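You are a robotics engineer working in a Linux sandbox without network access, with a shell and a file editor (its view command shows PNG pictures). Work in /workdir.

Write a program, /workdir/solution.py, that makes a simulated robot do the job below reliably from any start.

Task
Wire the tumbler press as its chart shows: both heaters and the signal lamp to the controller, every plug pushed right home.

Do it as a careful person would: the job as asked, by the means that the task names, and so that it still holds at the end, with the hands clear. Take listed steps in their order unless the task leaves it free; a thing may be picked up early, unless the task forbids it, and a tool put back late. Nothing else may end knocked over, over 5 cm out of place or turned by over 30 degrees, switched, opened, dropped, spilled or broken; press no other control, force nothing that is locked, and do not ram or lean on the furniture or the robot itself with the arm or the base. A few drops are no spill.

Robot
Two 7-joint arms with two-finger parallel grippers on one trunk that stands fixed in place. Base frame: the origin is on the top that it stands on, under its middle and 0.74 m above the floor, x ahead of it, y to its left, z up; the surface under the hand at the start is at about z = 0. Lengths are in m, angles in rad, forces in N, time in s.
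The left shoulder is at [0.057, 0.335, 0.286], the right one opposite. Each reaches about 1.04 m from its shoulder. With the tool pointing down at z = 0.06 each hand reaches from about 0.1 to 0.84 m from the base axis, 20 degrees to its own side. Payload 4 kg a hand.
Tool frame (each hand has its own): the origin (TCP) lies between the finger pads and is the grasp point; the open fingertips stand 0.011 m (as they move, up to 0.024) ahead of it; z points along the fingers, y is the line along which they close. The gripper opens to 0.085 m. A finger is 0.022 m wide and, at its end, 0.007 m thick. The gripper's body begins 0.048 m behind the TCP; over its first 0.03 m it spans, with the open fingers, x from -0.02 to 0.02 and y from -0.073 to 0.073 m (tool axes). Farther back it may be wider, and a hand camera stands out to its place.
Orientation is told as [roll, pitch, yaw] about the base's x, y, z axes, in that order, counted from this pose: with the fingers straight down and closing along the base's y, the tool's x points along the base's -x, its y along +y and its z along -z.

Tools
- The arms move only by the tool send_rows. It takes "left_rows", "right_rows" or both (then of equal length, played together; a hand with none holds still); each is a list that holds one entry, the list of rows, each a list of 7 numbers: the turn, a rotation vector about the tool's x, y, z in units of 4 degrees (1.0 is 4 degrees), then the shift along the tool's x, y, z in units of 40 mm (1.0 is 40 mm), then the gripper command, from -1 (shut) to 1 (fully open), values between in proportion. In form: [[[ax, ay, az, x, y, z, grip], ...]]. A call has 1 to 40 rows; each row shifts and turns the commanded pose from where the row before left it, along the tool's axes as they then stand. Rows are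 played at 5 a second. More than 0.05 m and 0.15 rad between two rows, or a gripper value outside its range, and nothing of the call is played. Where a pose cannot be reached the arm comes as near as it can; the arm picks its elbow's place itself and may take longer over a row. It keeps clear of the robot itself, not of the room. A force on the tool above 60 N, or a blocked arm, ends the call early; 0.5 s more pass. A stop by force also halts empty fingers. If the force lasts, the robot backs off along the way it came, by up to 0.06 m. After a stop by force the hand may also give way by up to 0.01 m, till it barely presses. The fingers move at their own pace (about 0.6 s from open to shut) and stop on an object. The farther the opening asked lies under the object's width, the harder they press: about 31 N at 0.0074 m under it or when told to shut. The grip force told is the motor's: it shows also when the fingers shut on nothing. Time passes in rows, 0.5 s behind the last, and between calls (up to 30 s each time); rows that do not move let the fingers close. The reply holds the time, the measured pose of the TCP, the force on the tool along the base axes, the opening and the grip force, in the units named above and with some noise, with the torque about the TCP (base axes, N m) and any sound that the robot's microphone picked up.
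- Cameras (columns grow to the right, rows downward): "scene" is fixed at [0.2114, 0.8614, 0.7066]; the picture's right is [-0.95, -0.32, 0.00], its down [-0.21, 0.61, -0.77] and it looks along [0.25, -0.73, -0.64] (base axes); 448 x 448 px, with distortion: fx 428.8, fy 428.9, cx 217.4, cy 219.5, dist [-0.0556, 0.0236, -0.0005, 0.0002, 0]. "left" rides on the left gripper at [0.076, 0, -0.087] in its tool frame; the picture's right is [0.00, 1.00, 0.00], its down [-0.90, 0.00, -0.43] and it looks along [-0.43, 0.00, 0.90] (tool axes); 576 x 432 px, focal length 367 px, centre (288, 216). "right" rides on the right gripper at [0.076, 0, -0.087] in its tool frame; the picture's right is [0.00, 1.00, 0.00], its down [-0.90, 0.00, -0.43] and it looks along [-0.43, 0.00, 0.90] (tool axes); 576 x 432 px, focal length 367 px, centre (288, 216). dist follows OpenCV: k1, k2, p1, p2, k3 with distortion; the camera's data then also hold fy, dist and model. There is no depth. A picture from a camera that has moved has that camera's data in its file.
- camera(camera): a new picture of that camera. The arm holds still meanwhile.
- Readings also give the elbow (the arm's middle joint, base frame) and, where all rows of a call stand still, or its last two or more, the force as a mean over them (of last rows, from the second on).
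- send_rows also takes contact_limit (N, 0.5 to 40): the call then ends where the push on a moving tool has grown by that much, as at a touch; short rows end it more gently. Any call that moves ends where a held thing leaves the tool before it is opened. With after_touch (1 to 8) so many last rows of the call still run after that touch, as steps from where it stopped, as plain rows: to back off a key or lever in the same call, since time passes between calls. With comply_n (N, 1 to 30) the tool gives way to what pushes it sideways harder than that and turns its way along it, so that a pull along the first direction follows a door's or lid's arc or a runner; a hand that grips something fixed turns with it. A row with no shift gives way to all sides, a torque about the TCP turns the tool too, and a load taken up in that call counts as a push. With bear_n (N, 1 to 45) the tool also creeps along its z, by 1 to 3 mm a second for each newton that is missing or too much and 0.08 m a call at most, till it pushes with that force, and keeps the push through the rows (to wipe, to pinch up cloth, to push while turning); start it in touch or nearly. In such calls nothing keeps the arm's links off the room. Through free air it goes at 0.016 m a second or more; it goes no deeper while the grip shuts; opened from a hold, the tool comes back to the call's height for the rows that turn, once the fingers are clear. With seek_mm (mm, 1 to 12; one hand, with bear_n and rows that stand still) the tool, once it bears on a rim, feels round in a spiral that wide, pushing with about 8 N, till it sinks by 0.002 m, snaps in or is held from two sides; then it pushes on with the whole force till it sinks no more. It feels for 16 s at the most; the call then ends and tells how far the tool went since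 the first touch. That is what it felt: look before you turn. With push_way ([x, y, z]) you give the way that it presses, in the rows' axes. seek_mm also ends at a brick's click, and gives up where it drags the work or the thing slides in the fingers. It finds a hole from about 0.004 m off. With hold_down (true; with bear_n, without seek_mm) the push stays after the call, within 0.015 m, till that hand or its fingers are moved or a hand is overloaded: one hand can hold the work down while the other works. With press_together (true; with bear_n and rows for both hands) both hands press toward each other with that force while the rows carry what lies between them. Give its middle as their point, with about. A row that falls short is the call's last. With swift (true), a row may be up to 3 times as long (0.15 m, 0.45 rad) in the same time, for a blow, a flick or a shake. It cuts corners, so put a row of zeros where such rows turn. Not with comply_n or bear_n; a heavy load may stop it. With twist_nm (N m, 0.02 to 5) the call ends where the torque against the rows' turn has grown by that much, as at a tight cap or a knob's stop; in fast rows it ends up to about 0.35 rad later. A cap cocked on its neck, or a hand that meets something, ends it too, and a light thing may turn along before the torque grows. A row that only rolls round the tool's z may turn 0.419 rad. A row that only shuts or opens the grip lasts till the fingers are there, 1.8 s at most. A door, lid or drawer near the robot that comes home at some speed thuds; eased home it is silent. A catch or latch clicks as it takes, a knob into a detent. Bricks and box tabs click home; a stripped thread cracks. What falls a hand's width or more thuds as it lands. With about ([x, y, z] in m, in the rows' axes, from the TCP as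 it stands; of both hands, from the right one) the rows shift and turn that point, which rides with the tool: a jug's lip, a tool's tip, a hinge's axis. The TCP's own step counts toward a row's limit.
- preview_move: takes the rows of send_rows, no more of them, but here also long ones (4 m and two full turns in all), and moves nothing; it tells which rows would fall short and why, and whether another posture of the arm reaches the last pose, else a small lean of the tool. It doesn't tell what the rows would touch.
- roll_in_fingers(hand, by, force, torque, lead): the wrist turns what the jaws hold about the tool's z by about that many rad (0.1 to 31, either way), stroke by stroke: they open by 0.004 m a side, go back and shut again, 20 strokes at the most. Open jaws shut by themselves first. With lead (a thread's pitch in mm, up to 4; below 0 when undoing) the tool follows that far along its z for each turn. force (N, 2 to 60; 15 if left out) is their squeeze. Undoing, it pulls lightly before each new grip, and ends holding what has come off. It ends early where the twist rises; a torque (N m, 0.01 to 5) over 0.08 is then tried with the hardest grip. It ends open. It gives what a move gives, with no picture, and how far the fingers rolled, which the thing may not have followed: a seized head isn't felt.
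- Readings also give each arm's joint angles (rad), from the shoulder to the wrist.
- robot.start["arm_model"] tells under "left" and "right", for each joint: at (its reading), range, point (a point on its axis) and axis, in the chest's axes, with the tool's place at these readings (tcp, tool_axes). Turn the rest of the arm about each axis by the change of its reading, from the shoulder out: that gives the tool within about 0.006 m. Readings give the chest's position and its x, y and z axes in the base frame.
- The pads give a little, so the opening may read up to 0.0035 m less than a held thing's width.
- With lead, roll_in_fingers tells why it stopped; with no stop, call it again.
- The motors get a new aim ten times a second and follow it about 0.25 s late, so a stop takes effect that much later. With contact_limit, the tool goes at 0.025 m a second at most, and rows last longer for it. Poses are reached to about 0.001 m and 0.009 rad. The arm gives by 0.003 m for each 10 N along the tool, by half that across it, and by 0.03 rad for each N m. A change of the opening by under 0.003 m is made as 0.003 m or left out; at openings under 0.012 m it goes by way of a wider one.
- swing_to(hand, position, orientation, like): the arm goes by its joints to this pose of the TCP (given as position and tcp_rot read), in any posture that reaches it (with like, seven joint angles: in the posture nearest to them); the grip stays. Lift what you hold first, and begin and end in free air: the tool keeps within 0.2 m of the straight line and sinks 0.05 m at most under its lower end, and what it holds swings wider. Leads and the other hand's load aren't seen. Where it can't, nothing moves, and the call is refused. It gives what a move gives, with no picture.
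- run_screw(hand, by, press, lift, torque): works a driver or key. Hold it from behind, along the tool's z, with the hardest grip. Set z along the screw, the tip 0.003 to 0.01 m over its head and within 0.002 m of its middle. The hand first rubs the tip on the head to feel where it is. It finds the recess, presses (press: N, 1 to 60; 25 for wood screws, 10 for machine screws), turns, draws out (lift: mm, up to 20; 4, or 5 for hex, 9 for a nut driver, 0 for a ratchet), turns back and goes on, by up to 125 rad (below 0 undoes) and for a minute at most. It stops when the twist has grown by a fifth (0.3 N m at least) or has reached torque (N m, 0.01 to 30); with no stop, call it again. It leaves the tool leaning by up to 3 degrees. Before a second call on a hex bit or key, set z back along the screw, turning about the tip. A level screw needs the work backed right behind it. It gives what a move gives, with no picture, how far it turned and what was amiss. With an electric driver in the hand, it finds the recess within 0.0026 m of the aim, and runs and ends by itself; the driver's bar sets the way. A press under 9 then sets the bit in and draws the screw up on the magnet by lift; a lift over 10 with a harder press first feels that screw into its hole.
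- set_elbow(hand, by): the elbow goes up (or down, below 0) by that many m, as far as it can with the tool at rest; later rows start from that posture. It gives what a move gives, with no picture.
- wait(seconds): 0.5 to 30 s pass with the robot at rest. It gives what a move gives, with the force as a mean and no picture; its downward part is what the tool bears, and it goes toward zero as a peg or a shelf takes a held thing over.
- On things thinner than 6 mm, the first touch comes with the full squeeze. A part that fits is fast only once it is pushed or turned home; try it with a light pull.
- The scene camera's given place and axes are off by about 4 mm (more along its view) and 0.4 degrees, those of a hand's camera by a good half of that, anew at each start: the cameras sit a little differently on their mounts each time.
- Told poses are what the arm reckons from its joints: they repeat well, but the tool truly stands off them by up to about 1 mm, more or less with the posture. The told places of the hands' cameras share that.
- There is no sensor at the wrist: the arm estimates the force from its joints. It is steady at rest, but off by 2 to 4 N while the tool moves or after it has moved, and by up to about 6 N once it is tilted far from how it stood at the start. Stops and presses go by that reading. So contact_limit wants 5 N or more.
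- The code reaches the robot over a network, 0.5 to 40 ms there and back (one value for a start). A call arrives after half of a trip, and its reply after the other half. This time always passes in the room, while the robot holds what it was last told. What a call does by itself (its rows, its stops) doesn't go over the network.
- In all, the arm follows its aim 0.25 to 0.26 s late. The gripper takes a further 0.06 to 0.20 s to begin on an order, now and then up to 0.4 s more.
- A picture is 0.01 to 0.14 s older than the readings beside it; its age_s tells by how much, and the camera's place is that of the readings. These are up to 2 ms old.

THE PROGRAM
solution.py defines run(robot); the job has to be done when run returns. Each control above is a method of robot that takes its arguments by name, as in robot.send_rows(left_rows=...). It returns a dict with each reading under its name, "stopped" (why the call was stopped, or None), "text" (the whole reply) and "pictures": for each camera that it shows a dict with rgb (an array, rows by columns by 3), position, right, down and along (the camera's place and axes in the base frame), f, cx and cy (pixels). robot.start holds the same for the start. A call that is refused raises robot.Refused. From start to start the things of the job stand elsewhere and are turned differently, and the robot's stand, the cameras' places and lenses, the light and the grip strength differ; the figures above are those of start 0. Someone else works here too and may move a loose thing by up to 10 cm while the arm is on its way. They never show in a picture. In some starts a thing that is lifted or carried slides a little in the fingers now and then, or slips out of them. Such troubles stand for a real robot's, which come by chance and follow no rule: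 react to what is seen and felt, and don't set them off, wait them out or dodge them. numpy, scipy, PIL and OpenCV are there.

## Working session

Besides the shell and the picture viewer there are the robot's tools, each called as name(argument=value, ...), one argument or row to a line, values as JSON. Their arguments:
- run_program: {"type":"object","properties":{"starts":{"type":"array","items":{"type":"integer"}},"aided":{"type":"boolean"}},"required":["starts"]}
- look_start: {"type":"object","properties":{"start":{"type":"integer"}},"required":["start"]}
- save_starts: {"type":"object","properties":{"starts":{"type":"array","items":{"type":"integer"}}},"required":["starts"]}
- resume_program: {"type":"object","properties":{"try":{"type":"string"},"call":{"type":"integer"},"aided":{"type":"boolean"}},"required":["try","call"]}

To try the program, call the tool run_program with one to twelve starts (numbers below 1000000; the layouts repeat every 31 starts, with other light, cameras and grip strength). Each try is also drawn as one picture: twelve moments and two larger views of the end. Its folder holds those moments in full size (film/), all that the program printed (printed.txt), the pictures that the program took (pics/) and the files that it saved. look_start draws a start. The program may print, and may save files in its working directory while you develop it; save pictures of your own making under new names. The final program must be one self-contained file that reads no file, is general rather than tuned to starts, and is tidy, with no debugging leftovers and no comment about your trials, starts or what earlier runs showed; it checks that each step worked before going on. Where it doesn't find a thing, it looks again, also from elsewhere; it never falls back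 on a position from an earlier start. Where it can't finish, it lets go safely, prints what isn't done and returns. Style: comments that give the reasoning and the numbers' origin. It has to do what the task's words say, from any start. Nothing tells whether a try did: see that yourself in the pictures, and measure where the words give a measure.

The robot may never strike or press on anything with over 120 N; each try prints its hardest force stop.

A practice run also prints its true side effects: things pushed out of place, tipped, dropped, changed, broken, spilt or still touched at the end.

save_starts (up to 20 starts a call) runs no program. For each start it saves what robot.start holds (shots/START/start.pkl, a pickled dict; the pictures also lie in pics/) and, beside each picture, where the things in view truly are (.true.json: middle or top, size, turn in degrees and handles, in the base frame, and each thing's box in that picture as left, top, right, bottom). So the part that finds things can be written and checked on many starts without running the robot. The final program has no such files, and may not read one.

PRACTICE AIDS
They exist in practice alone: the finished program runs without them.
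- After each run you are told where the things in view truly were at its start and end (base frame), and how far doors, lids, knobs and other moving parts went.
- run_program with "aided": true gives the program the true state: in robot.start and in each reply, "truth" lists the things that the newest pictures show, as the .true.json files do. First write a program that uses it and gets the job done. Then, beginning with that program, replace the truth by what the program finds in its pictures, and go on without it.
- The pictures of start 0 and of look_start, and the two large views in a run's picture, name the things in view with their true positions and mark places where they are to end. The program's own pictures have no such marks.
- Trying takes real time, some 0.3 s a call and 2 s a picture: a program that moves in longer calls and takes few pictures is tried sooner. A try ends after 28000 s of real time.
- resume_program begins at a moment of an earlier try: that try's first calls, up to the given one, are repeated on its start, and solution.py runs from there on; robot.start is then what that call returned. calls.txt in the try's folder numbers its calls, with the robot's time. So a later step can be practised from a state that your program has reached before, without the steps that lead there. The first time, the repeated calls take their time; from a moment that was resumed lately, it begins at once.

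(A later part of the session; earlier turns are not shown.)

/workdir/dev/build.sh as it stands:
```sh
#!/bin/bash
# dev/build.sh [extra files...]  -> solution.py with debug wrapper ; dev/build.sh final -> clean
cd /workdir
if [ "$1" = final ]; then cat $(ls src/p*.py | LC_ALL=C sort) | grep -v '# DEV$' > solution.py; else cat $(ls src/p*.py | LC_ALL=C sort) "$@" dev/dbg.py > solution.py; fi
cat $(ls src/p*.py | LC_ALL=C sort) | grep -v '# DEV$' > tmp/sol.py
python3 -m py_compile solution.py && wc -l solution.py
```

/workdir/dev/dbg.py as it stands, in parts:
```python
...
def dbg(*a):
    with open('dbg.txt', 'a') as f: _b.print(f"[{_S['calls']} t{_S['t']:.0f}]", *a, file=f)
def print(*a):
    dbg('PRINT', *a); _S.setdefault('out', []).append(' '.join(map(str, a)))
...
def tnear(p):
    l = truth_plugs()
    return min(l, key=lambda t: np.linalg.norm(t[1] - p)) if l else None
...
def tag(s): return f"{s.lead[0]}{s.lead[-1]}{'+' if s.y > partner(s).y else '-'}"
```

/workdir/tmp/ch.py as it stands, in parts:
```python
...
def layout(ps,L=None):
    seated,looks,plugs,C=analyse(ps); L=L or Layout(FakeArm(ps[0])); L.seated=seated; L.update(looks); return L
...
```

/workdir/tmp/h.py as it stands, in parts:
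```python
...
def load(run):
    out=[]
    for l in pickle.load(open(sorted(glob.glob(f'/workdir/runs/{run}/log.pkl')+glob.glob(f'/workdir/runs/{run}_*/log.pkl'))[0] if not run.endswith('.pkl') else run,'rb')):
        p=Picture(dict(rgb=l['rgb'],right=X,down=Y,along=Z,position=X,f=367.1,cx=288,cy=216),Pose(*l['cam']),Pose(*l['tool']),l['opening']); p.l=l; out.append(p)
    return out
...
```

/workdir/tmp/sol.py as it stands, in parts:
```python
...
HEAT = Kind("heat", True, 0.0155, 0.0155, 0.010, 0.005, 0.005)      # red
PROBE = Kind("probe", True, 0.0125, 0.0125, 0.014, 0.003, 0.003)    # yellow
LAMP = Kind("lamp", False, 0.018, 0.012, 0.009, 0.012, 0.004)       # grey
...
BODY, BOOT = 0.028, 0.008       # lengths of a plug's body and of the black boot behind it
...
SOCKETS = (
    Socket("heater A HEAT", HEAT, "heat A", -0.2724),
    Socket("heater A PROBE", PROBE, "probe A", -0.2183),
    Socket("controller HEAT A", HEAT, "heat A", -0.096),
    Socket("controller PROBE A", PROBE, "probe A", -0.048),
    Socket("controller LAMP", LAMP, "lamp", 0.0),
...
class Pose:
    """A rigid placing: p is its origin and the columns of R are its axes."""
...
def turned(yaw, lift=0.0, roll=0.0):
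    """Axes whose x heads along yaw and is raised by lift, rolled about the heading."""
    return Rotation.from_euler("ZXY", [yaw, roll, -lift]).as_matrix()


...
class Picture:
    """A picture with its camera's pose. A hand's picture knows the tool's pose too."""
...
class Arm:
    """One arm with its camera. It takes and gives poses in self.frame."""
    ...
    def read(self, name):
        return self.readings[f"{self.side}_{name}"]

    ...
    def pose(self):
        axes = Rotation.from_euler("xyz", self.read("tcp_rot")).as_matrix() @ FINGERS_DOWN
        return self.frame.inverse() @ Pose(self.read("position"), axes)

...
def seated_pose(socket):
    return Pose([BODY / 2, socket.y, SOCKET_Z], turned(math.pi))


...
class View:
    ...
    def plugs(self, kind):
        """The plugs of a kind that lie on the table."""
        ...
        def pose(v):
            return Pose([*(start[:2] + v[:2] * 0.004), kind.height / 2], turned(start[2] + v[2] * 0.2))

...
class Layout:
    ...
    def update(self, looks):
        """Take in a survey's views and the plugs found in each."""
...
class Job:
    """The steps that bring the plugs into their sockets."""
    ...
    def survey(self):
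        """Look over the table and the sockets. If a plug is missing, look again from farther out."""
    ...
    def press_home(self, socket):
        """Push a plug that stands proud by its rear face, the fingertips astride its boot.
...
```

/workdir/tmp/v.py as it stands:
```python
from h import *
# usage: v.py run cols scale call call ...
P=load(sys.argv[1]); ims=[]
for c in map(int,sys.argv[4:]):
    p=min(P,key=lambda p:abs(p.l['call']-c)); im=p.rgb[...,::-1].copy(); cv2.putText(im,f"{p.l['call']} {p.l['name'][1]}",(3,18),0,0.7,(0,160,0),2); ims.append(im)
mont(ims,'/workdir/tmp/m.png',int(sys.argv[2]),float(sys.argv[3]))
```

View /workdir/runs/020_start13/film.png

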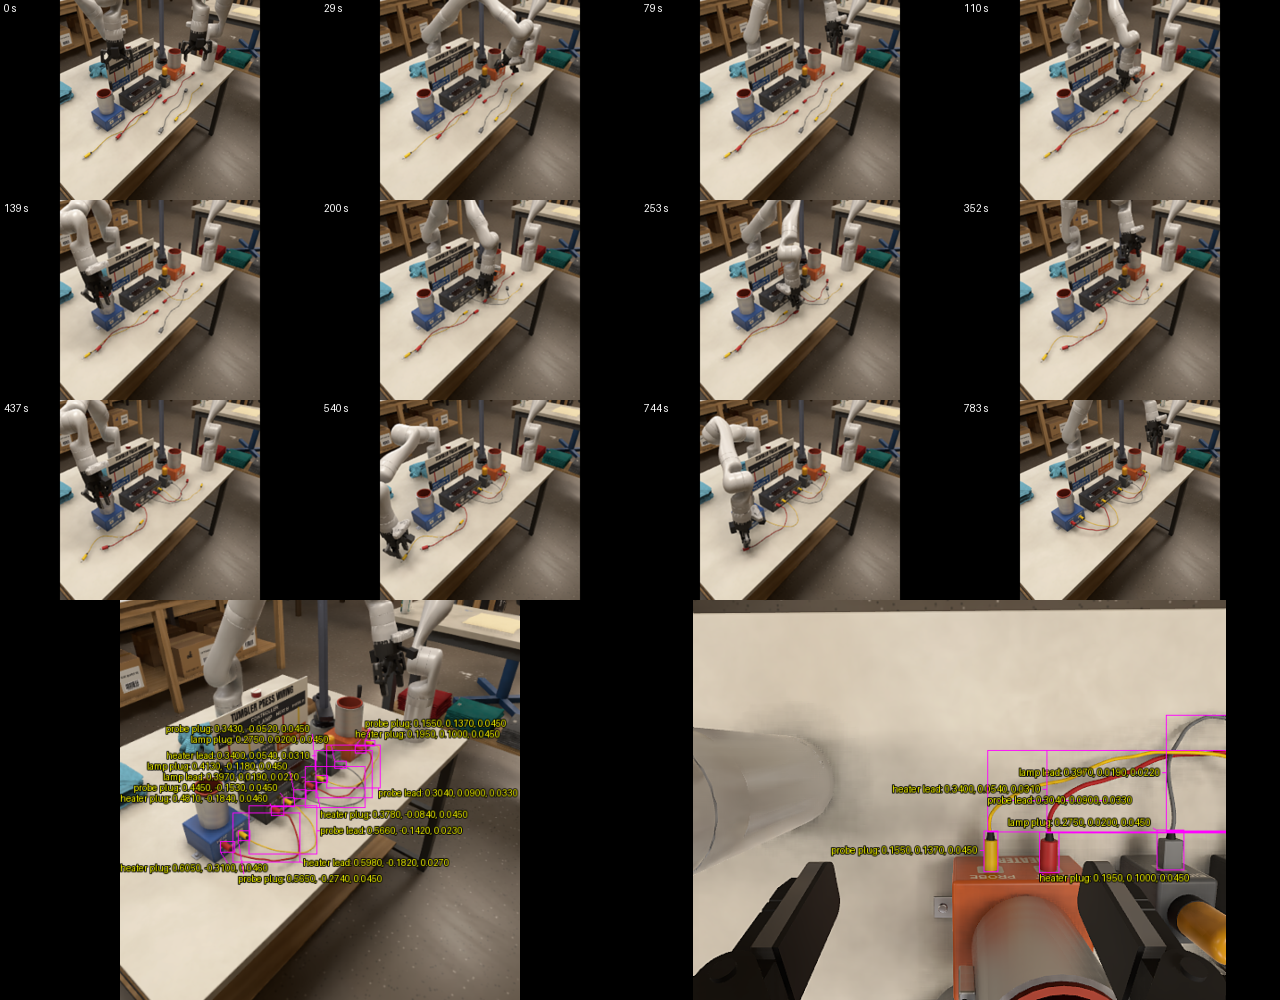

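```bash
cd /workdir; dev/d 020_start13 200 | sed -n '/hA+ sides/,/=====.*pA+ ends/p' | grep -v "plugs\|options" | head -20; dev/d 020_start13 200 | tail -26; for r in runs/020*; do echo -n "${r:9}: "; grep " gap " $r/dbg.txt | tail -10 | sed 's/np.float64//g' | awk -F'[()]' '{printf "%s ", $3}'; echo; done
```

```text
[143 t242] ===== hA+ sides 0.0
[146 t253] hover [0.0966 -0.0432 0.0077] 83 1.01 ('heat', ([0.0973, -0.0427, 0.008]), 83, 90) angles [-4.835 0.1 0.]
[148 t256] down [-0.3922 -0.1481 -0.5808] [0.0002 -0.2828 0.8]
[149 t258] width 0.0155 25.4
[151 t264] in hand [0.1 -0.2 0.8] 135
[151 t264] staged [0.1 -0.0962 0.0488] ('heat', ([0.1009, -0.0958, 0.049]), 179, 84)
[157 t273] feel 5 went 7.0 True [-0.1 0.6]
[158 t275] feel 12 went 3.3 True [-0. 0.]
[163 t280] push 6.9:5 6.7:9 6.6:14 2.6:14! 2.5:17 [17.5 -1.2 -4.4] [-96. 62.9]
[174 t292] ===== pA+ ends 4.0
[430 t717] feel 12 went 5.7 True [0.4 0.3]
[435 t722] push 8.0:4 7.8:9 7.6:13 3.4:11! 3.2:16 [16.3 -0.9 -5.7] [-214.4 63.7]
[446 t733] plugs hA-(78,-381,-114|0.94) 
[446 t733] options hA-S0/9.0
[446 t733] ===== hA- sides 0.0
[449 t744] hover [0.0789 -0.3804 0.0077] -114 1.0 ('heat', ([0.0785, -0.3815, 0.008]), -114, 90) angles [-1.9936 0.1 0.]
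[451 t747] down [0.3331 -0.257 0.2192] [-0.4243 -0.0004 0.1]
[452 t748] width 0.0159 25.6
[454 t756] in hand [-0.2 0.1 0.8] 132
[454 t756] staged [0.1005 -0.2752 0.049] ('heat', ([0.1011, -0.2754, 0.05]), -175, 84)
[459 t765] feel 5 went 6.3 True [0.1 0.2]
[460 t766] feel 12 went 3.3 True [0.2 0.1]
[465 t771] push 7.2:6 7.1:12 6.9:15 2.9:14! 2.8:18 [18.3 -3.6 -6.3] [-278.1 62.7]
[476 t783] gap ('controller PROBE A', (-0.5), (0.91), 53)
[476 t783] gap ('controller PROBE B', (-0.5), (0.91), 63)
[476 t783] gap ('controller HEAT B', (-0.5), (0.89), 65)
[476 t783] gap ('heater B HEAT', (-1.0), (0.9), 66)
[476 t783] gap ('heater B PROBE', (0.0), (0.91), 67)
[476 t783] gap ('controller HEAT A', (0.5), (0.87), 35)
[476 t783] gap ('heater A PROBE', (-0.5), (0.92), 66)
[476 t783] gap ('lamp SIGNAL', (-0.5), (0.61), 43)
[476 t783] gap ('heater A HEAT', (-0.5), (0.9), 52)
[476 t783] gap ('controller LAMP', (-0.5), (0.28), 40)
[476 t783] plugs 
[476 t783] options 
[476 t783] PRINT All ten plugs are home.
start10: -1.0 -0.5 0.0 -0.5 -0.5 -0.5 0.0 0.0 -1.0 -0.5 
start11: 0.0 0.5 0.0 0.5 0.0 0.0 0.0 0.0 0.0 0.5 
start12: -0.5 -0.5 0.0 -0.5 -0.5 -0.5 0.0 -1.0 -0.5 -0.5 
start13: -0.5 -0.5 -0.5 -1.0 0.0 0.5 -0.5 -0.5 -0.5 -0.5 
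start14: -0.5 -0.5 -0.5 0.0 -0.5 -0.5 -0.5 -0.5 -0.5 -0.5 
start15: 0.0 0.0 -0.5 -0.5 -0.5 -0.5 -0.5 -1.0 -1.0 0.5 
start16: 0.0 -0.5 0.0 -0.5 -0.5 -0.5 -1.0 0.5 -0.5 0.0 
start17: -0.5 -1.0 0.0 -1.0 1.0 -0.5 -0.5 -1.0 -0.5 -0.5 
start18: -0.5 0.5 -0.5 -0.5 0.5 -0.5 0.0 -0.5 0.0 0.0 
start19: 0.0 0.0 -0.5 -0.5 0.0 -0.5 -0.5 -0.5 0.0 0.0 
start8: -0.5 -0.5 -0.5 0.0 0.0 -0.5 -0.5 -0.5 -1.0 -0.5 
start9: -1.0 -0.5 -0.5 -0.5 -1.0 -0.5 0.0 -0.5 0.0 0.0 
```

```bash
cd /workdir/tmp; cat > endv.py <<'E'
# endv.py RUN... : last survey views, cropped, with truth in press frame
import pickle,sys,glob,numpy as np,cv2
np.set_printoptions(precision=1,suppress=True,linewidth=200)
rows=[]
for r in sys.argv[1:]:
    L=pickle.load(open(f'/workdir/runs/{r}/log.pkl','rb'))
    ims=[l['rgb'] for l in L[-4:]]
    rows.append(np.hstack([cv2.resize(i[40:340],None,fx=0.8,fy=0.8,interpolation=cv2.INTER_AREA) for i in ims]))
cv2.imwrite('m.png',np.vstack(rows)[...,::-1])
E
python3 endv.py 020_start13 020_start17; python3 - <<'E'
import pickle,numpy as np
L=pickle.load(open('/workdir/runs/020_start13/log.pkl','rb'))
last=None
for l in L:
    for t in l['truth']:
        if t[0]=='heat' and abs(t[1][1]+0.096)<0.004 and t[1][2]>0.04 and t[1][0]<0.03:
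            s=f"{(t[1]*1000).round(1)} {t[2]} {t[3]}"
            if s!=last: print(l['call'],s)
            last=s
E
```

```text
168 [ 13.2 -95.8  45. ] -180 89
185 [ 15.3 -95.1  46. ] -177 87
389 [ 15.3 -95.1  46. ] -178 88
```

View /workdir/tmp/m.png

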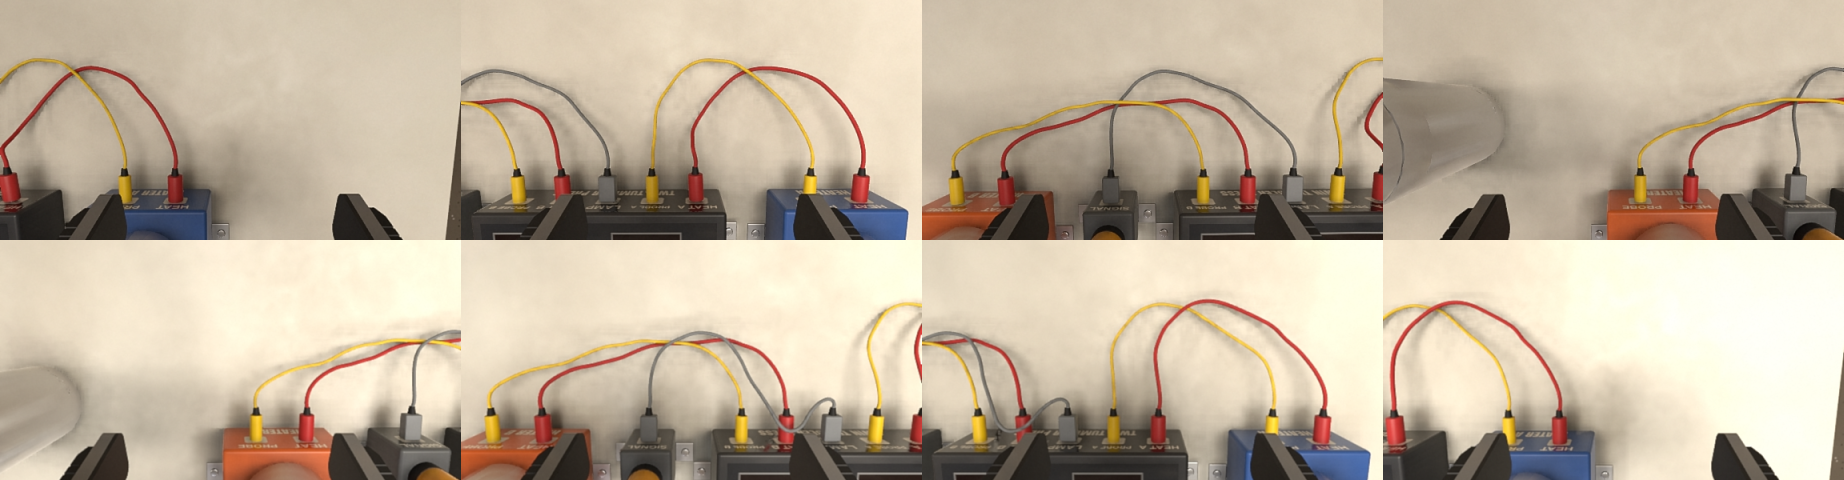

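```bash
cd /workdir; dev/d 020_start13 260 | awk -F'[][ ]' '$2>=160 && $2<=192' | head -30; cd tmp; python3 - <<'E'
import pickle,numpy as np
np.set_printoptions(precision=3,suppress=True,linewidth=200)
for j in pickle.load(open('/workdir/runs/020_start13/joints.pkl','rb')):
    if 162<=j[0]<=186: print(j[0],j[1],j[4],np.array(j[5]),j[6].round(1),j[7])
E
python3 v.py 020_start13 3 0.8 170 172 176 187 189 174 | head
```

```text
[163 t280] push 6.9:5 6.7:9 6.6:14 2.6:14! 2.5:17 [17.5 -1.2 -4.4] [-96. 62.9]
[174 t292] plugs hA-(55,-404,-108|0.97) hB+(65,324,118|0.91) pA-(40,-456,-92|0.94) pA+(54,-84,89|0.82) pB+(161,346,107|0.89) lp+(107,258,122|0.89) 
[174 t292] options pA+E4/6.9 pA-S0/8.5 pA+C6/8.9 lp+T4/9.7 lp+C5/10.3 lp+E5/10.7 hA-T3/11.7 hA-E4/12.7 hB+S1/12.9 hA-C5/13.4 pB+S0/14.8
[174 t292] ===== pA+ ends 4.0
[177 t302] hover [0.055 -0.0853 0.0063] 87 1.05 ('prob', ([0.0556, -0.0817, 0.007]), 88, 90) angles [-3.1879 0.1 0.]
[179 t305] down [-0.0073 0.34 1.206] [-1.3436 0.0696 4.2]
[180 t306] width 0.0274 26.4
[180 t306] landing [0.07 -0.0739 0.0063] 156
[181 t310] PRINT controller PROBE A: carrying ended early: stopped in row 11 (right hand): the force on the tool changed by as much as was asked; the commanded pose now lies on the row's line, as far along as the tool got
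[191 t323] plugs hA-(69,-378,-116|0.92) hB+(65,324,118|0.90) pA-(41,-459,-90|0.93) pA+(53,-94,92|0.85) pB+(161,346,106|0.89) lp+(107,257,123|0.91) 
[191 t323] options pA+C5/8.4 pA-S0/8.5 lp+T4/9.7 lp+C5/10.3 lp+E5/10.7 hB+S1/12.9 hA-S0/13.7 pB+S0/14.9 pA+E18/21.7
[191 t323] ===== pA+ cable 5.2
162 send_rows [ 0.018 -0.096  0.063] [-0.004 -0.08  -2.36 ] [14.2 -1.5 -4.4] 0.0155
163 send_rows [ 0.018 -0.096  0.063] [ 0.007 -0.075 -2.354] [17.5 -1.2 -4.4] 0.0155
164 send_rows [ 0.018 -0.096  0.063] [ 0.005 -0.079 -2.354] [ 1.1  0.1 -0.8] 0.0155
165 send_rows [ 0.018 -0.096  0.063] [ 0.005 -0.079 -2.354] [ 0.6  0.1 -0.8] 0.0244
166 send_rows [ 0.018 -0.097  0.098] [ 0.005 -0.079 -2.354] [-0.7  0.3 -0.6] 0.0244
167 send_rows [ 0.061 -0.33   0.247] [-0.002  0.298 -2.358] [-0.1 -2.2 -0.3] 0.0851
169 send_rows [ 0.061 -0.089  0.248] [ 0.     0.298 -2.358] [-0.1 -1.9 -0.8] 0.0851
171 send_rows [0.061 0.15  0.247] [ 0.     0.298 -2.358] [-0.2 -2.5  0.6] 0.0851
173 send_rows [0.06  0.391 0.247] [ 0.005  0.304 -2.356] [ 0.  -1.8 -0.7] 0.0851
175 send_rows [0.06  0.391 0.247] [ 0.004  0.304 -2.356] [ 0.1 -1.8 -0.8] 0.0396
176 send_rows [ 0.063 -0.084  0.064] [-0.002 -0.098 -2.379] [-0.4  0.3  0.9] 0.0396
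178 send_rows [ 0.062 -0.086  0.052] [-0.002 -0.096 -2.396] [0.4 0.6 0.9] 0.0396
179 send_rows [ 0.062 -0.085  0.031] [ 0.007 -0.103 -2.407] [-1.3  0.1  4.2] 0.0396
180 send_rows [ 0.063 -0.086  0.033] [ 0.011 -0.103 -2.409] [-1.8 -0.7  7.2] 0.0274
181 send_rows [ 0.061 -0.075  0.061] [-0.005 -0.106 -1.52 ] [-3.3 -2.3 -0.4] 0.0037
182 send_rows [ 0.06  -0.075  0.06 ] [-0.001 -0.105 -1.52 ] [ 0.6 -0.1  1.5] 0.0396
183 send_rows [ 0.063 -0.074  0.096] [-0.001 -0.105 -1.52 ] [ 0.6 -0.6 -0.1] 0.0396
184 send_rows [ 0.062 -0.33   0.247] [-0.002  0.297 -2.354] [ 0.3 -0.6 -0.9] 0.0851
186 send_rows [ 0.061 -0.089  0.248] [ 0.     0.3   -2.356] [ 0.1 -2.5  0.9] 0.0851
```

View /workdir/tmp/m.png

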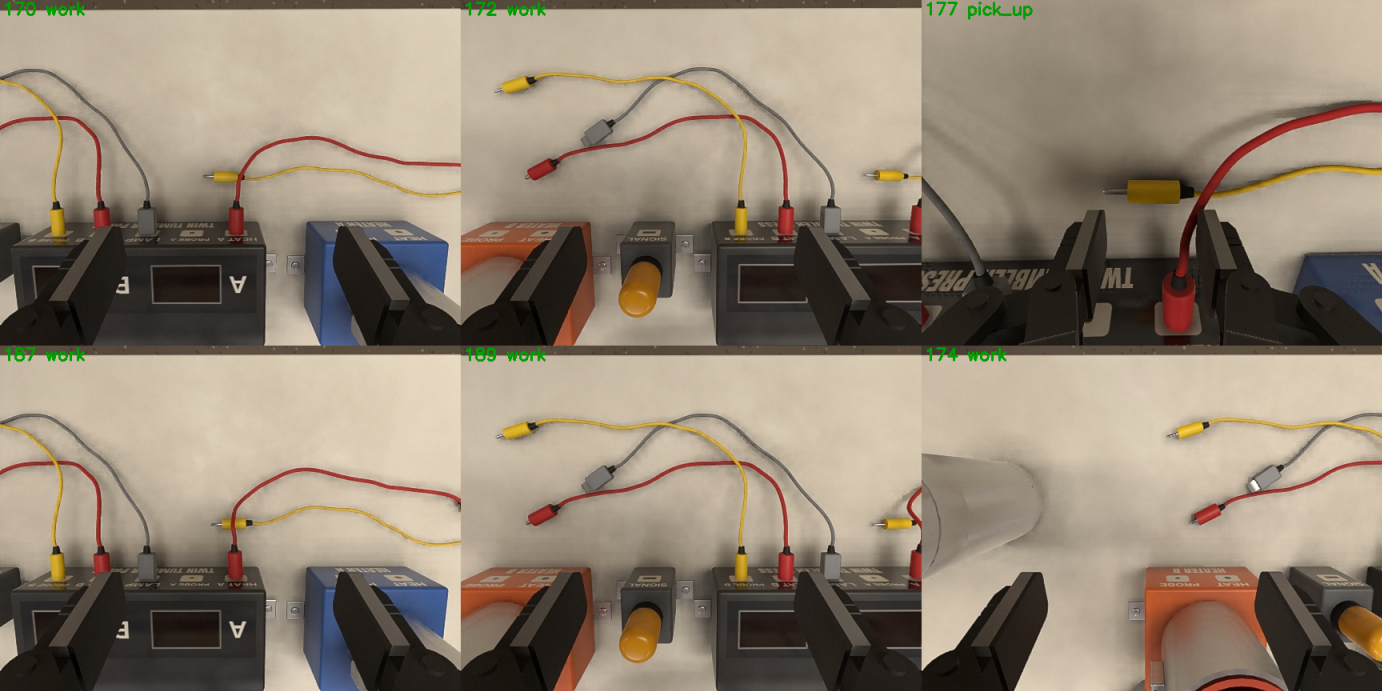

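```bash
cd /workdir; ls dev; cat > dev/xp.py <<'E'

def run(robot):
    import pickle
    d = XP_DATA
    readings = dict(robot.start)
    readings.update(robot.wait(seconds=0.5))
    arm = Arm(robot, d['side'], readings)
    arm.frame = Pose(d['frame'][0], np.array(d['frame'][1])); arm.mount = Pose(d['mount'][0], np.array(d['mount'][1]))
    job = Job(arm); job.layout.seated = set(SOCKETS); _S['layout'] = job.layout
    job.survey()
    for s in SOCKETS:
        dbg('=====', tag(s), 'before', tnear(seated_pose(s).p))
        try: job.press_home(s)
        except Trouble as t: print(t)
        dbg('home', s in job.home)
    job.home.clear(); job.survey()
    for s in SOCKETS: dbg('after', tag(s), tnear(seated_pose(s).p))
E
cat > dev/mkx.py <<'E'
# mkx.py RUN : writes dev/xdata.py with the frame and mount of that run
import pickle,sys,numpy as np
l=pickle.load(open(f'/workdir/runs/{sys.argv[1]}/log.pkl','rb'))[-1]
(tp,tR),(cp,cR)=l['tool'],l['cam']
open('/workdir/dev/xdata.py','w').write('\nXP_DATA = '+repr(dict(side=l['side'],frame=(l['frame'][0].tolist(),l['frame'][1].tolist()),mount=(((cp-tp)@tR).tolist(),(tR.T@cR).tolist())))+'\n')
E
python3 dev/mkx.py 020_start13; dev/build.sh dev/xdata.py dev/xp.py
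```

```text
base.py
build.sh
d
dbg.py
e1.py
e2.py
e3.py
e4.py
e5.py
geo.py
mont.py
s
x1.py
x2.py
x3.py
x3h.py
x4.py
x5.py
1700 solution.py
```

resume_program(
  try="020_start13",
  call=476,
  aided=true,
)

```text
start 13: the program ran to its end; ended at 1041 s after 216 calls; force stops 0; side effects: none; picture: runs/021_start13/film.png
truly, at the start (base frame, m): heater lead middle [0.512, -0.175, 0.004]; heater plug middle [0.661, -0.287, 0.008], turned -126.0 degrees; heater plug middle [0.368, -0.054, 0.008], turned 47.0 degrees; probe lead middle [0.629, -0.284, 0.003]; probe plug middle [0.758, -0.422, 0.006], turned -137.0 degrees; probe plug middle [0.501, -0.145, 0.006], turned 43.0 degrees; lamp lead middle [0.48, 0.02, 0.003]; lamp plug middle [0.639, -0.077, 0.006], turned -121.0 degrees; lamp plug middle [0.321, 0.117, 0.006], turned 59.0 degrees; heater lead middle [0.275, 0.089, 0.004]; heater plug middle [0.418, -0.031, 0.008], turned -130.0 degrees; heater plug middle [0.132, 0.209, 0.008], turned 50.0 degrees; probe lead middle [0.418, 0.123, 0.003]; probe plug middle [0.57, 0.011, 0.007], turned -126.0 degrees; probe plug middle [0.265, 0.235, 0.007], turned 54.0 degrees
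truly, at the end (base frame, m): heater lead middle [0.598, -0.182, 0.026]; heater plug middle [0.604, -0.309, 0.045], turned 138.0 degrees; heater plug middle [0.48, -0.186, 0.045], turned 135.0 degrees; probe lead middle [0.566, -0.143, 0.023]; probe plug middle [0.565, -0.274, 0.045], turned 134.0 degrees; probe plug middle [0.445, -0.153, 0.045], turned 135.0 degrees; lamp lead middle [0.397, 0.018, 0.023]; lamp plug middle [0.413, -0.118, 0.045], turned 135.0 degrees; lamp plug middle [0.275, 0.02, 0.045], turned 135.0 degrees; heater lead middle [0.34, 0.054, 0.03]; heater plug middle [0.378, -0.084, 0.045], turned 135.0 degrees; heater plug middle [0.195, 0.1, 0.045], turned 135.0 degrees; probe lead middle [0.303, 0.089, 0.033]; probe plug middle [0.343, -0.052, 0.045], turned 135.0 degrees; probe plug middle [0.155, 0.136, 0.045], turned 135.0 degrees
 | calls 216 t 1040.5 cpu 11
```

```bash
cd /workdir; dev/d 021 170 | grep -v " gap \|plugs" | head -80
```

```text
[9 t791] ===== hA- before ('heat', ([0.0141, -0.2719, 0.046]), -178, 88)
[18 t809] feel 8 went 11.0 False [-0.1 0.2]
[29 t820] >> send_rows ['stopped in row 2 (right hand): the arm was blocked (hand on something outside); the commanded pose is now the ']
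[29 t820] pressed to [0.0832 0.5048 -0.3209]
[31 t822] home True
[31 t822] ===== pA- before ('prob', ([0.0112, -0.2182, 0.045]), -180, 90)
[37 t832] feel 8 went 16.0 False [-0. 0.5]
[48 t843] >> send_rows ['stopped in row 2 (right hand): the arm was blocked; the commanded pose is now the measured one']
[48 t843] pressed to [-0.3872 -0.1383 0.0791]
[50 t845] home True
[50 t845] ===== hA+ before ('heat', ([0.0153, -0.0951, 0.046]), -178, 88)
[56 t855] feel 8 went 11.1 True [-0.1 1.3]
[69 t868] >> send_rows ['stopped in row 2 (right hand): the arm was blocked (hand on something outside); the commanded pose is now the ']
[69 t868] pressed to [-0.0684 -0.2499 0.3791]
[71 t870] home True
[71 t870] ===== pA+ before ('prob', ([0.0118, -0.0478, 0.045]), -180, 90)
[80 t882] feel 8 went 15.9 False [-0.4 0.]
[91 t893] >> send_rows ['stopped in row 2 (right hand): the arm was blocked (hand on something outside); the commanded pose is now the ']
[91 t893] pressed to [-0.5343 -0.0256 0.0791]
[93 t896] home True
[93 t896] ===== lp- before ('lamp', ([0.0138, -0.0004, 0.045]), -180, 91)
[102 t908] feel 8 went 11.8 False [-0.1 1.1]
[113 t920] >> send_rows ['stopped in row 2 (right hand): the arm was blocked; the commanded pose is now the measured one']
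[113 t920] pressed to [-0.8582 -0.5083 1.3791]
[115 t922] home True
[115 t922] ===== hB- before ('heat', ([0.0131, 0.0484, 0.045]), -179, 90)
[124 t934] feel 8 went 12.2 False [-0.7 -0.1]
[135 t945] >> send_rows ['stopped in row 2 (right hand): the arm was blocked (hand on something outside); the commanded pose is now the ']
[135 t945] pressed to [-0.6878 -0.2127 -0.3209]
[137 t947] home True
[137 t947] ===== pB- before ('prob', ([0.0109, 0.0958, 0.045]), -180, 90)
[142 t956] feel 8 went 16.3 False [-0.4 0.4]
[153 t966] >> send_rows ['stopped in row 2 (right hand): the arm was blocked (hand on something outside); the commanded pose is now the ']
[153 t966] pressed to [-0.8002 0.0826 0.8791]
[155 t969] home True
[155 t969] ===== lp+ before ('lamp', ([0.0137, 0.1948, 0.045]), -180, 91)
[164 t980] feel 8 went 11.6 False [0.4 0.]
[171 t987] push 1.9:10 1.9:15 2.0:19 1.9:24 1.9:26 2.0:26 1.7:27 1.8:27 1.9:27 1.7:28 1.7:10 1.3:15 1.4:19 1.5:22 1.4:26 1.3:27 1.2:27 1.5:28 1.5:29 1.5:29 3.9:5 3.7:9 2.
[172 t988] pressed to [-0.8152 0.4311 1.2791]
[174 t991] home True
[174 t991] ===== hB+ before ('heat', ([0.0136, 0.3079, 0.045]), 179, 89)
[179 t999] feel 8 went 12.2 False [-0.3 0.3]
[186 t1005] push 1.7:10 1.4:15 1.2:21 1.2:23 1.1:29 1.0:32 1.1:37 [36.7 1.9 -3.9] [308.1 65.8]
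[187 t1006] pressed to [-0.7004 -0.2266 0.3791]
[189 t1009] home True
[189 t1009] ===== pB+ before ('prob', ([0.0114, 0.3624, 0.045]), -180, 91)
[198 t1022] feel 8 went 15.8 False [-0.4 0.1]
[205 t1028] push 1.5:9 1.1:14 1.1:17 1.2:23 1.0:28 1.0:32 1.0:36 [36.2 0.5 -2.4] [362. 66.6]
[206 t1029] pressed to [-0.8883 -0.4452 1.0791]
[208 t1032] home True
[216 t1040] after hA- ('heat', ([0.0141, -0.2705, 0.045]), -177, 90)
[216 t1040] after pA- ('prob', ([0.0112, -0.2182, 0.045]), 179, 91)
[216 t1040] after hA+ ('heat', ([0.0132, -0.0958, 0.045]), -180, 89)
[216 t1040] after pA+ ('prob', ([0.0118, -0.0478, 0.045]), -180, 90)
[216 t1040] after lp- ('lamp', ([0.0138, -0.0004, 0.045]), -180, 90)
[216 t1040] after hB- ('heat', ([0.0131, 0.0484, 0.045]), -180, 90)
[216 t1040] after pB- ('prob', ([0.0109, 0.0958, 0.045]), -180, 90)
[216 t1040] after lp+ ('lamp', ([0.0137, 0.1948, 0.045]), -180, 90)
[216 t1040] after hB+ ('heat', ([0.0136, 0.3079, 0.045]), -180, 90)
[216 t1040] after pB+ ('prob', ([0.0107, 0.3616, 0.045]), -180, 90)
```

```bash
cd /workdir; dev/d 021 900 | grep "171 t987"; python3 - <<'E'
import pickle,numpy as np
np.set_printoptions(precision=3,suppress=True,linewidth=200)
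L=pickle.load(open('/workdir/runs/020_start13/log.pkl','rb'))
last=None
for l in L:
    for t in l['truth']:
        if t[0]=='heat' and abs(t[1][1]+0.272)<0.006 and t[1][2]>0.04 and t[1][0]<0.13:
            s=f"{(t[1]*1000).round(1)} {t[2]} {t[3]}"
            if s!=last: print(l['call'],s)
            last=s
for j in pickle.load(open('/workdir/runs/020_start13/joints.pkl','rb')):
    if 452<=j[0]<=469: print(j[0],j[1],j[4]*1000,np.array(j[5]),j[6].round(1),j[7])
E
grep -h "staged\| push " runs/020*/dbg.txt | sed 's/array//g; s/  */ /g' | grep -A1 "staged.*-0.27" | grep -v '^--' | cut -c1-150 | head -30
```

```text
[171 t987] push 1.9:10 1.9:15 2.0:19 1.9:24 1.9:26 2.0:26 1.7:27 1.8:27 1.9:27 1.7:28 1.7:10 1.3:15 1.4:19 1.5:22 1.4:26 1.3:27 1.2:27 1.5:28 1.5:29 1.5:29 3.9:5 3.7:9 2.1:11 2.0:15 1.9:20 1.6:26 1.8:27 1.4:26 1.4:27 1.6:27 1.4:27 1.4:27 1.7:10 1.6:14 1.1:18 1.3:25 1.0:27 1.1:27 1.0:27 1.3:27 1.2:27 1.1:28 1.3:7 1.4:13 1.2:17 1.1:22 1.1:27 1.0:29 1.1:29 0.9:29 1.0:30 1.0:29 1.4:11 1.3:16 1.7:20 1.5:25 1.3:29 1.3:30 1.2:30 1.4:30 1.1:30 1.2:31 1.3:9 1.3:13 1.3:18 1.3:23 1.3:28 1.1:31 1.2:32 1.2:32 0.8:32 1.0:32 1.3:11 1.3:15 1.1:19 1.0:24 1.0:28 0.8:33 1.0:35 [34.9 -0.1 -0.4] [195.7 66.5]
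454 [ 101.1 -275.4   50. ] -175 84
470 [  14.1 -271.9   46. ] -178 88
452 send_rows [  81.205 -376.512   26.2  ] [ 0.003 -0.099 -1.206] [-1.   1.  -0.8] 0.0159
453 send_rows [ 103.886 -275.234   67.8  ] [ 0.     0.    -2.355] [ 0.  -0.4  1. ] 0.0159
455 send_rows [  31.977 -279.327   63.   ] [-0.349 -0.066 -2.337] [ 1.1 -0.9 -1. ] 0.0159
456 send_rows [  31.128 -278.479   61.9  ] [-0.354 -0.059 -2.337] [ 0.8 -0.8 -0.7] 0.0159
457 send_rows [  32.189 -278.973   62.9  ] [-0.347 -0.067 -2.328] [ 0.3 -0.4 -0.6] 0.0159
458 send_rows [  31.482 -278.55    62.3  ] [-0.352 -0.059 -2.337] [ 0.3 -0.7  0.1] 0.0159
459 send_rows [  25.188 -278.484   62.5  ] [-0.351 -0.054 -2.337] [ 1.3 -0.4 -1.1] 0.0159
460 send_rows [  21.865 -278.275   62.6  ] [-0.346 -0.054 -2.335] [ 0.4 -0.4 -1.1] 0.0159
461 send_rows [  21.865 -278.275   62.6  ] [-0.351 -0.052 -2.335] [ 5.6 -1.8 -2.5] 0.0159
462 send_rows [  21.794 -278.204   62.7  ] [-0.347 -0.047 -2.334] [11.6 -2.8 -4.5] 0.0159
463 send_rows [  21.582 -278.134   62.7  ] [-0.346 -0.052 -2.333] [14.6 -2.7 -3.8] 0.0159
464 send_rows [  17.622 -278.137   62.5  ] [-0.342 -0.058 -2.34 ] [13.9 -2.5 -4. ] 0.0159
465 send_rows [  17.481 -278.137   62.7  ] [-0.346 -0.047 -2.333] [18.3 -3.6 -6.3] 0.0159
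466 send_rows [  17.551 -278.208   62.5  ] [-0.352 -0.052 -2.332] [ 1.4  0.  -0.7] 0.0159
467 send_rows [  17.622 -278.137   62.5  ] [-0.352 -0.052 -2.332] [ 0.4  0.4 -0.5] 0.0244
468 send_rows [  18.258 -277.642   98.   ] [-0.351 -0.052 -2.332] [-1.3  0.4 -1.2] 0.0244
469 send_rows [  61.225 -330.426  247.2  ] [ 0.     0.298 -2.356] [ 0.7 -1.1 -0.1] 0.0847
[276 t460] staged [ 0.1014 -0.2728 0.0496] ('heat', ([ 0.1014, -0.273 , 0.05 ]), -175, 81)
[289 t477] push 7.1:7 6.9:13 6.6:16 2.7:15! 2.6:17 2.5:22 [21.7 -3.6 -4.5] [-275.1 63.3]
[441 t742] staged [ 0.103 -0.2723 0.0475] ('heat', ([ 0.1033, -0.2717, 0.048 ]), -173, 76)
[453 t758] push 6.3:5 6.1:9 6.1:14 2.2:12! 2.0:18 [17.7 -2.1 -5.5] [-272.1 63.9]
[357 t607] staged [ 0.0994 -0.2754 0.0499] ('heat', ([ 0.0999, -0.2753, 0.05 ]), -177, 84)
[369 t623] push 7.3:5 7.2:8 6.8:13 3.3:13! 3.1:18 [18.2 -3.5 -3.5] [-278.7 62.4]
[454 t756] staged [ 0.1005 -0.2752 0.049 ] ('heat', ([ 0.1011, -0.2754, 0.05 ]), -175, 84)
[465 t771] push 7.2:6 7.1:12 6.9:15 2.9:14! 2.8:18 [18.3 -3.6 -6.3] [-278.1 62.7]
[312 t531] staged [ 0.1011 -0.2726 0.0485] ('heat', ([ 0.1016, -0.2716, 0.049 ]), -177, 79)
[324 t547] push 7.2:5 6.8:10 6.8:13 2.8:14! 2.7:19 [18.5 -1.7 -1. ] [-275. 64.7]
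[291 t497] staged [ 0.1018 -0.2731 0.0508] ('heat', ([ 0.1008, -0.2728, 0.049 ]), -177, 80)
[303 t513] push 7.3:6 7.1:10 6.9:15 2.8:15! 2.8:20 [19.6 2.2 -3.2] [-275.2 63.7]
[405 t692] staged [ 0.1026 -0.2724 0.0482] ('heat', ([ 0.1025, -0.2725, 0.049 ]), -166, 76)
[413 t705] push 6.7:7 6.6:11 6.4:15 2.4:14! 2.3:19 [19. -2.9 -5.9] [-272.1 65.2]
[254 t431] staged [ 0.1028 -0.2718 0.0491] ('heat', ([ 0.1032, -0.2715, 0.049 ]), -173, 77)
[262 t444] push 7.1:4 7.0:10 6.5:13 2.4:12! 2.0:17 [16.7 -4.7 -4.2] [-272.2 65.3]
[264 t439] staged [ 0.1004 -0.2751 0.0493] ('heat', ([ 0.1008, -0.2758, 0.05 ]), -178, 84)
[274 t453] push 7.4:6 7.4:12 6.9:15 3.3:15! [14.8 -1.7 -3.3] [-278.4 62.3]
[237 t406] staged [ 0.1031 -0.2731 0.0485] ('heat', ([ 0.1028, -0.2729, 0.049 ]), -173, 76)
[249 t422] push 8.1:3 7.7:8 7.7:13 3.3:12! 3.2:16 [16. -2. -4.] [-272.3 64.1]
[272 t448] staged [ 0.0996 -0.2757 0.0495] ('heat', ([ 0.0997, -0.2761, 0.05 ]), -177, 85)
[283 t463] push 7.5:7 7.2:10 6.8:16 3.0:13! 2.9:19 [18.8 -2.7 -3.9] [-278.1 62.1]
[322 t536] staged [ 0.1035 -0.2724 0.0483] ('heat', ([ 0.1036, -0.2718, 0.049 ]), -174, 76)
[330 t548] push 7.2:5 7.1:8 6.8:13 2.6:12! 2.5:15 [15.2 -2.9 -2.9] [-272. 63.8]
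```

```bash
cd /workdir; dev/d 020_start15 230 | awk -F'[][ ]' '($2>=194 && $2<=207)||($2>=239&&$2<=252)||($2>=314&&$2<=352)' | grep -v options| head -30; cd tmp; python3 v.py 020_start15 3 0.8 192 197 237 242 312 335 | head; python3 - <<'E'
import pickle,numpy as np
np.set_printoptions(precision=3,suppress=True,linewidth=200)
L=pickle.load(open('/workdir/runs/020_start15/log.pkl','rb'))
last=None
for l in L:
    for t in l['truth']:
        if t[0]=='lamp' and t[1][1]>0.04:
            s=f"{(t[1]*1000).round(0)} {t[2]} {t[3]}"
            if s!=last: print(l['call'],s)
            last=s
E
```

```text
[194 t330] plugs hA-(178,-376,-86|1.05) hB+(125,329,113|0.96) pA-(210,-377,-62|1.02) pA+(214,-38,91|1.06) pB-(174,117,-80|1.01) pB+(113,486,100|1.00) lp+(44,281,128|0.83) 
[194 t330] ===== lp+ sides 0.0
[197 t339] PRINT lamp SIGNAL: the plug is not where it was seen
[207 t352] plugs hA-(178,-376,-87|1.04) hB+(124,328,113|0.94) pA-(210,-377,-62|1.03) pA+(214,-39,91|1.07) pB-(174,118,-80|1.03) pB+(113,486,99|1.00) lp+(44,281,128|0.83) 
[207 t352] ===== pA+ sides 1.0
[239 t404] plugs hA-(179,-372,-87|1.04) hB+(124,328,113|0.95) pA-(203,-335,-76|1.02) pB-(174,117,-80|1.02) pB+(113,486,99|1.00) lp+(43,281,128|0.83) 
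[239 t404] ===== lp+ sides 2.5
[242 t412] PRINT lamp SIGNAL: the plug is not where it was seen
[252 t424] plugs hA-(179,-372,-87|1.05) hB+(124,329,113|0.95) pA-(203,-335,-75|1.03) pB-(174,118,-80|1.02) pB+(113,486,100|1.01) lp+(44,281,127|0.84) 
[252 t424] ===== pB- sides 0.0
[314 t524] plugs hB+(126,327,104|0.93) pA-(202,-336,-76|1.03) pB+(138,398,103|1.00) lp+(44,281,129|0.83) 
[314 t524] ===== lp+ cable 4.6
[320 t536] down [-0.0725 0.4472 4.3] [0.5671 2.5453 -0.3]
[321 t537] pinch [0.0702 0.2436 0.0235] [0.0216 -0.0666 0.] 0.0023
[332 t553] plugs hB+(125,328,104|0.93) pA-(202,-335,-76|1.04) pB+(138,398,104|1.01) lp+(62,213,132|0.99) 
[332 t553] ===== lp+ ends 5.0
[335 t562] hover [0.0587 0.2097 0.006] 145 0.84 ('lamp', ([0.0615, 0.2123, 0.006]), 131, 90) angles [-2.1737 0.1 0.]
[338 t566] down [-0.1432 -0.4203 2.356] [0.4969 3.606 1.4]
[339 t568] width 0.0311 26.3
[339 t568] PRINT lamp SIGNAL: the fingers closed to 31.1 mm
[349 t581] plugs hB+(124,328,104|1.01) pA-(203,-336,-76|1.05) pB+(138,398,103|1.02) lp+(61,215,136|0.99) 
[349 t581] ===== lp+ sides 6.0
[352 t590] hover [0.0594 0.2118 0.006] 143 0.73 ('lamp', ([0.0608, 0.2131, 0.006]), 134, 90) angles [-3.7842 0.1 0.]
3 [276.  76.   6.] 144 90
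8 [ 55. 235.   6.] 98 90
20 [ 53. 234.   6.] 99 90
138 [ 44. 280.   6.] 108 90
155 [ 43. 282.   6.] 122 90
326 [ 62. 212.   6.] 131 90
343 [ 61. 213.   6.] 134 90
357 [100. 194.  50.] 179 84
374 [ 13. 195.  44.] 180 92
```

View /workdir/tmp/m.png

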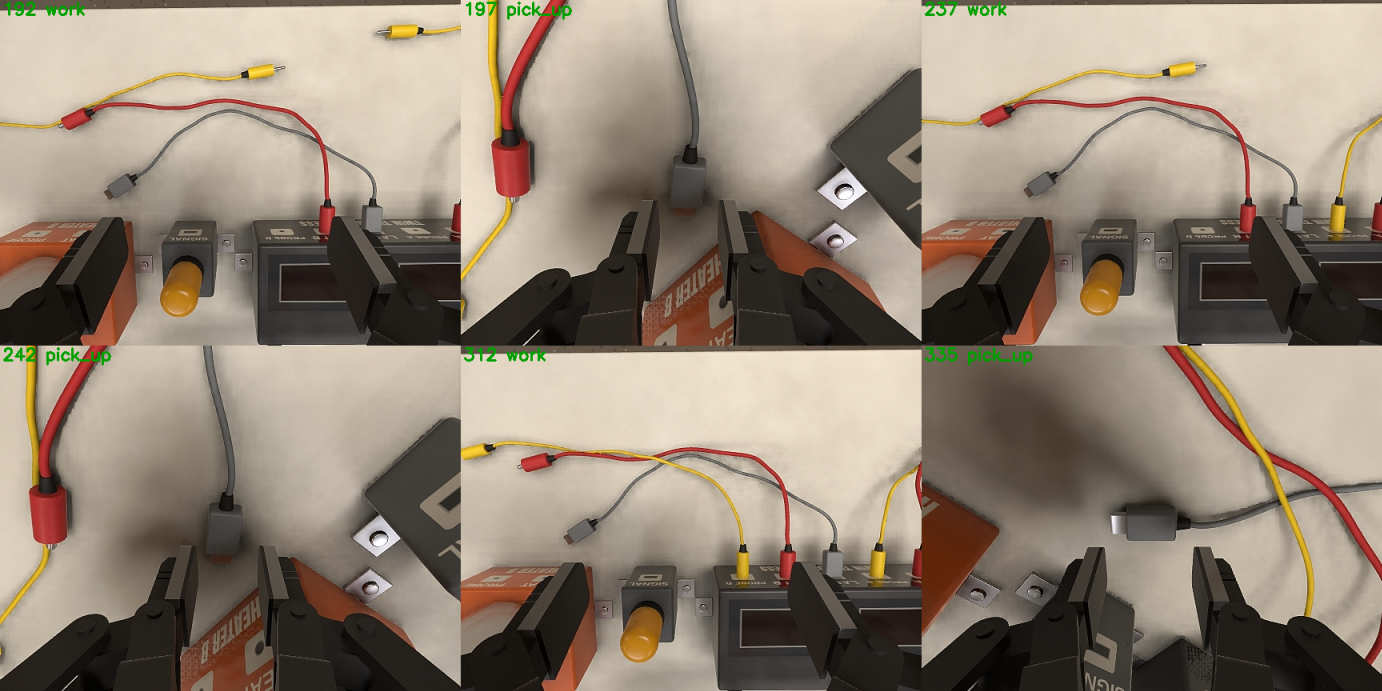

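```bash
cd /workdir/tmp; cat tr.py | head -30; cat > hov.py <<'E'
from ch import *
import glob,re,pickle
def data(pats):
    out=[]
    for d in sorted(sum([glob.glob('/workdir/runs/'+p+'*') for p in pats],[])):
        txt=open(d+'/dbg.txt').read().split('\n'); L=pickle.load(open(d+'/log.pkl','rb'))
        acts=[]; plugs={}
        for l in txt:
            m=re.match(r'\[(\d+) t\d+\] (plugs|=====) (.*)',l)
            if not m: continue
            if m[2]=='plugs': plugs={a:(int(b),int(c),int(e)) for a,b,c,e in re.findall(r'(\w\w[+-])\((-?\d+),(-?\d+),(-?\d+)\|',m[3])}
            else: t,by=m[3].split()[:2]; acts.append((int(m[1]),t,by,plugs.get(t)))
        for l in L:
            if 'pick_up' in l['name'][:2]:
                c,t,by,e=[a for a in acts if a[0]<l['call']][-1]
                kind={'h':HEAT,'p':PROBE,'l':LAMP}[t[0]]
                exp=Pose([e[0]/1000,e[1]/1000,kind.height/2],turned(math.radians(e[2])))
                tr=min([x for x in l['truth'] if x[0]==kind.name[:4]],key=lambda x:np.linalg.norm(x[1]-exp.p),default=None)
                out.append((d.split('/')[-1],l,kind,by,exp,tr))
    return out
def err(kind,pose,tr):
    c=pose@[(kind.pin-BOOT)/2,0,0]; d=(c-tr[1])@pose.R*1000
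    return d[0],d[1],(math.degrees(pose.heading)-tr[2]+90)%180-90
if __name__=='__main__':
    D=data(['019','020']); pickle.dump([d for d in D if d[2] is LAMP]+[d for d in D if d[2] is not LAMP][::3],open('hov.pkl','wb')); print(len(D))
E
python3 hov.py
```

```text
from mos import *
def seated_of(p):
    return {s for s in SOCKETS if any(np.linalg.norm(t[1]-[.014,s.y,.045])<.008 for t in p.l['truth'])}
def analyse(ps):
    seated=set().union(*[seated_of(p) for p in ps]); looks=[]; sights=[]
    for p in ps:
        v=View(p,column(p),seated); pl=[q for k in KINDS for q in v.plugs(k)]; looks.append((v,pl))
        sights+=[(q.fit-0.6*np.linalg.norm((q.pose.p-p.camera.p)[:2]),q) for q in pl]
    plugs=[]
    for _,q in sorted(sights,key=lambda s:-s[0]):
        if all(o.kind is not q.kind or np.linalg.norm(o.pose.p-q.pose.p)>0.014 for o in plugs): plugs.append(q)
    return seated,looks,plugs,Cables(looks)
COL={HEAT:(0,0,255),PROBE:(0,200,255),LAMP:(255,120,0)}
def draw(ps,C,plugs):
    im=mosaic(ps)//2+100
    for k in KINDS: im[C.colour[k]>0.6]=np.array(COL[k])*0.6
    for q in plugs:
        c=C.follow(q); cv2.polylines(im,[np.int32(plan_cells(c)*16)],False,(0,255,0),1,cv2.LINE_AA,4); cv2.circle(im,cell(c[-1]),3,(255,0,255),-1)
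        for u in c[C.beneath(q.kind,c)]: cv2.circle(im,cell(u),2,(255,255,255),-1)
        cv2.polylines(im,[cv2.convexHull(np.int32(plan_cells(q.pose@PARTS[q.kind,'body'])))],True,COL[q.kind],1)
    return crop(im).copy()
if __name__=='__main__':
    ims=[]
    for a in sys.argv[1:]:
        r,*n=a.split(':'); S=surveys(r)
        for i in map(int,n or [0]):
            t0=time.time(); seated,looks,plugs,C=analyse(S[i]); t1=time.time(); im=draw(S[i],C,plugs+[Plug(s.kind,seated_pose(s)) for s in seated if partner(s) in seated and s.y<partner(s).y]); cv2.putText(im,f"{r} {S[i][0].l['call']}",(3,270),0,0.7,(0,120,0),2); ims.append(im)
    print(t1-t0,time.time()-t1)
    mont(ims,'/workdir/tmp/m.png',2,0.75)
326
```

```bash
cd /workdir/tmp; grep -n "def pic\|class P\|def load\|def surveys" -A6 mos.py | head -40; cat > hov2.py <<'E'
from hov import *
import mos
D=pickle.load(open('hov.pkl','rb'))
def P(l):
    p=Picture(dict(rgb=l['rgb'],right=X,down=Y,along=Z,position=X,f=F,cx=288,cy=216),Pose(*l['cam']),Pose(*l['tool']),l['opening']); p.l=l; return p
E
```

```text
4:def surveys(run):
5-    P=load(run); out=[]; last=-9
6-    for p in P:
7-        if p.l['name'][1]=='survey':
8-            if p.l['call']-last>4: out.append([])
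9-            out[-1].append(p); last=p.l['call']
10-    return out
```

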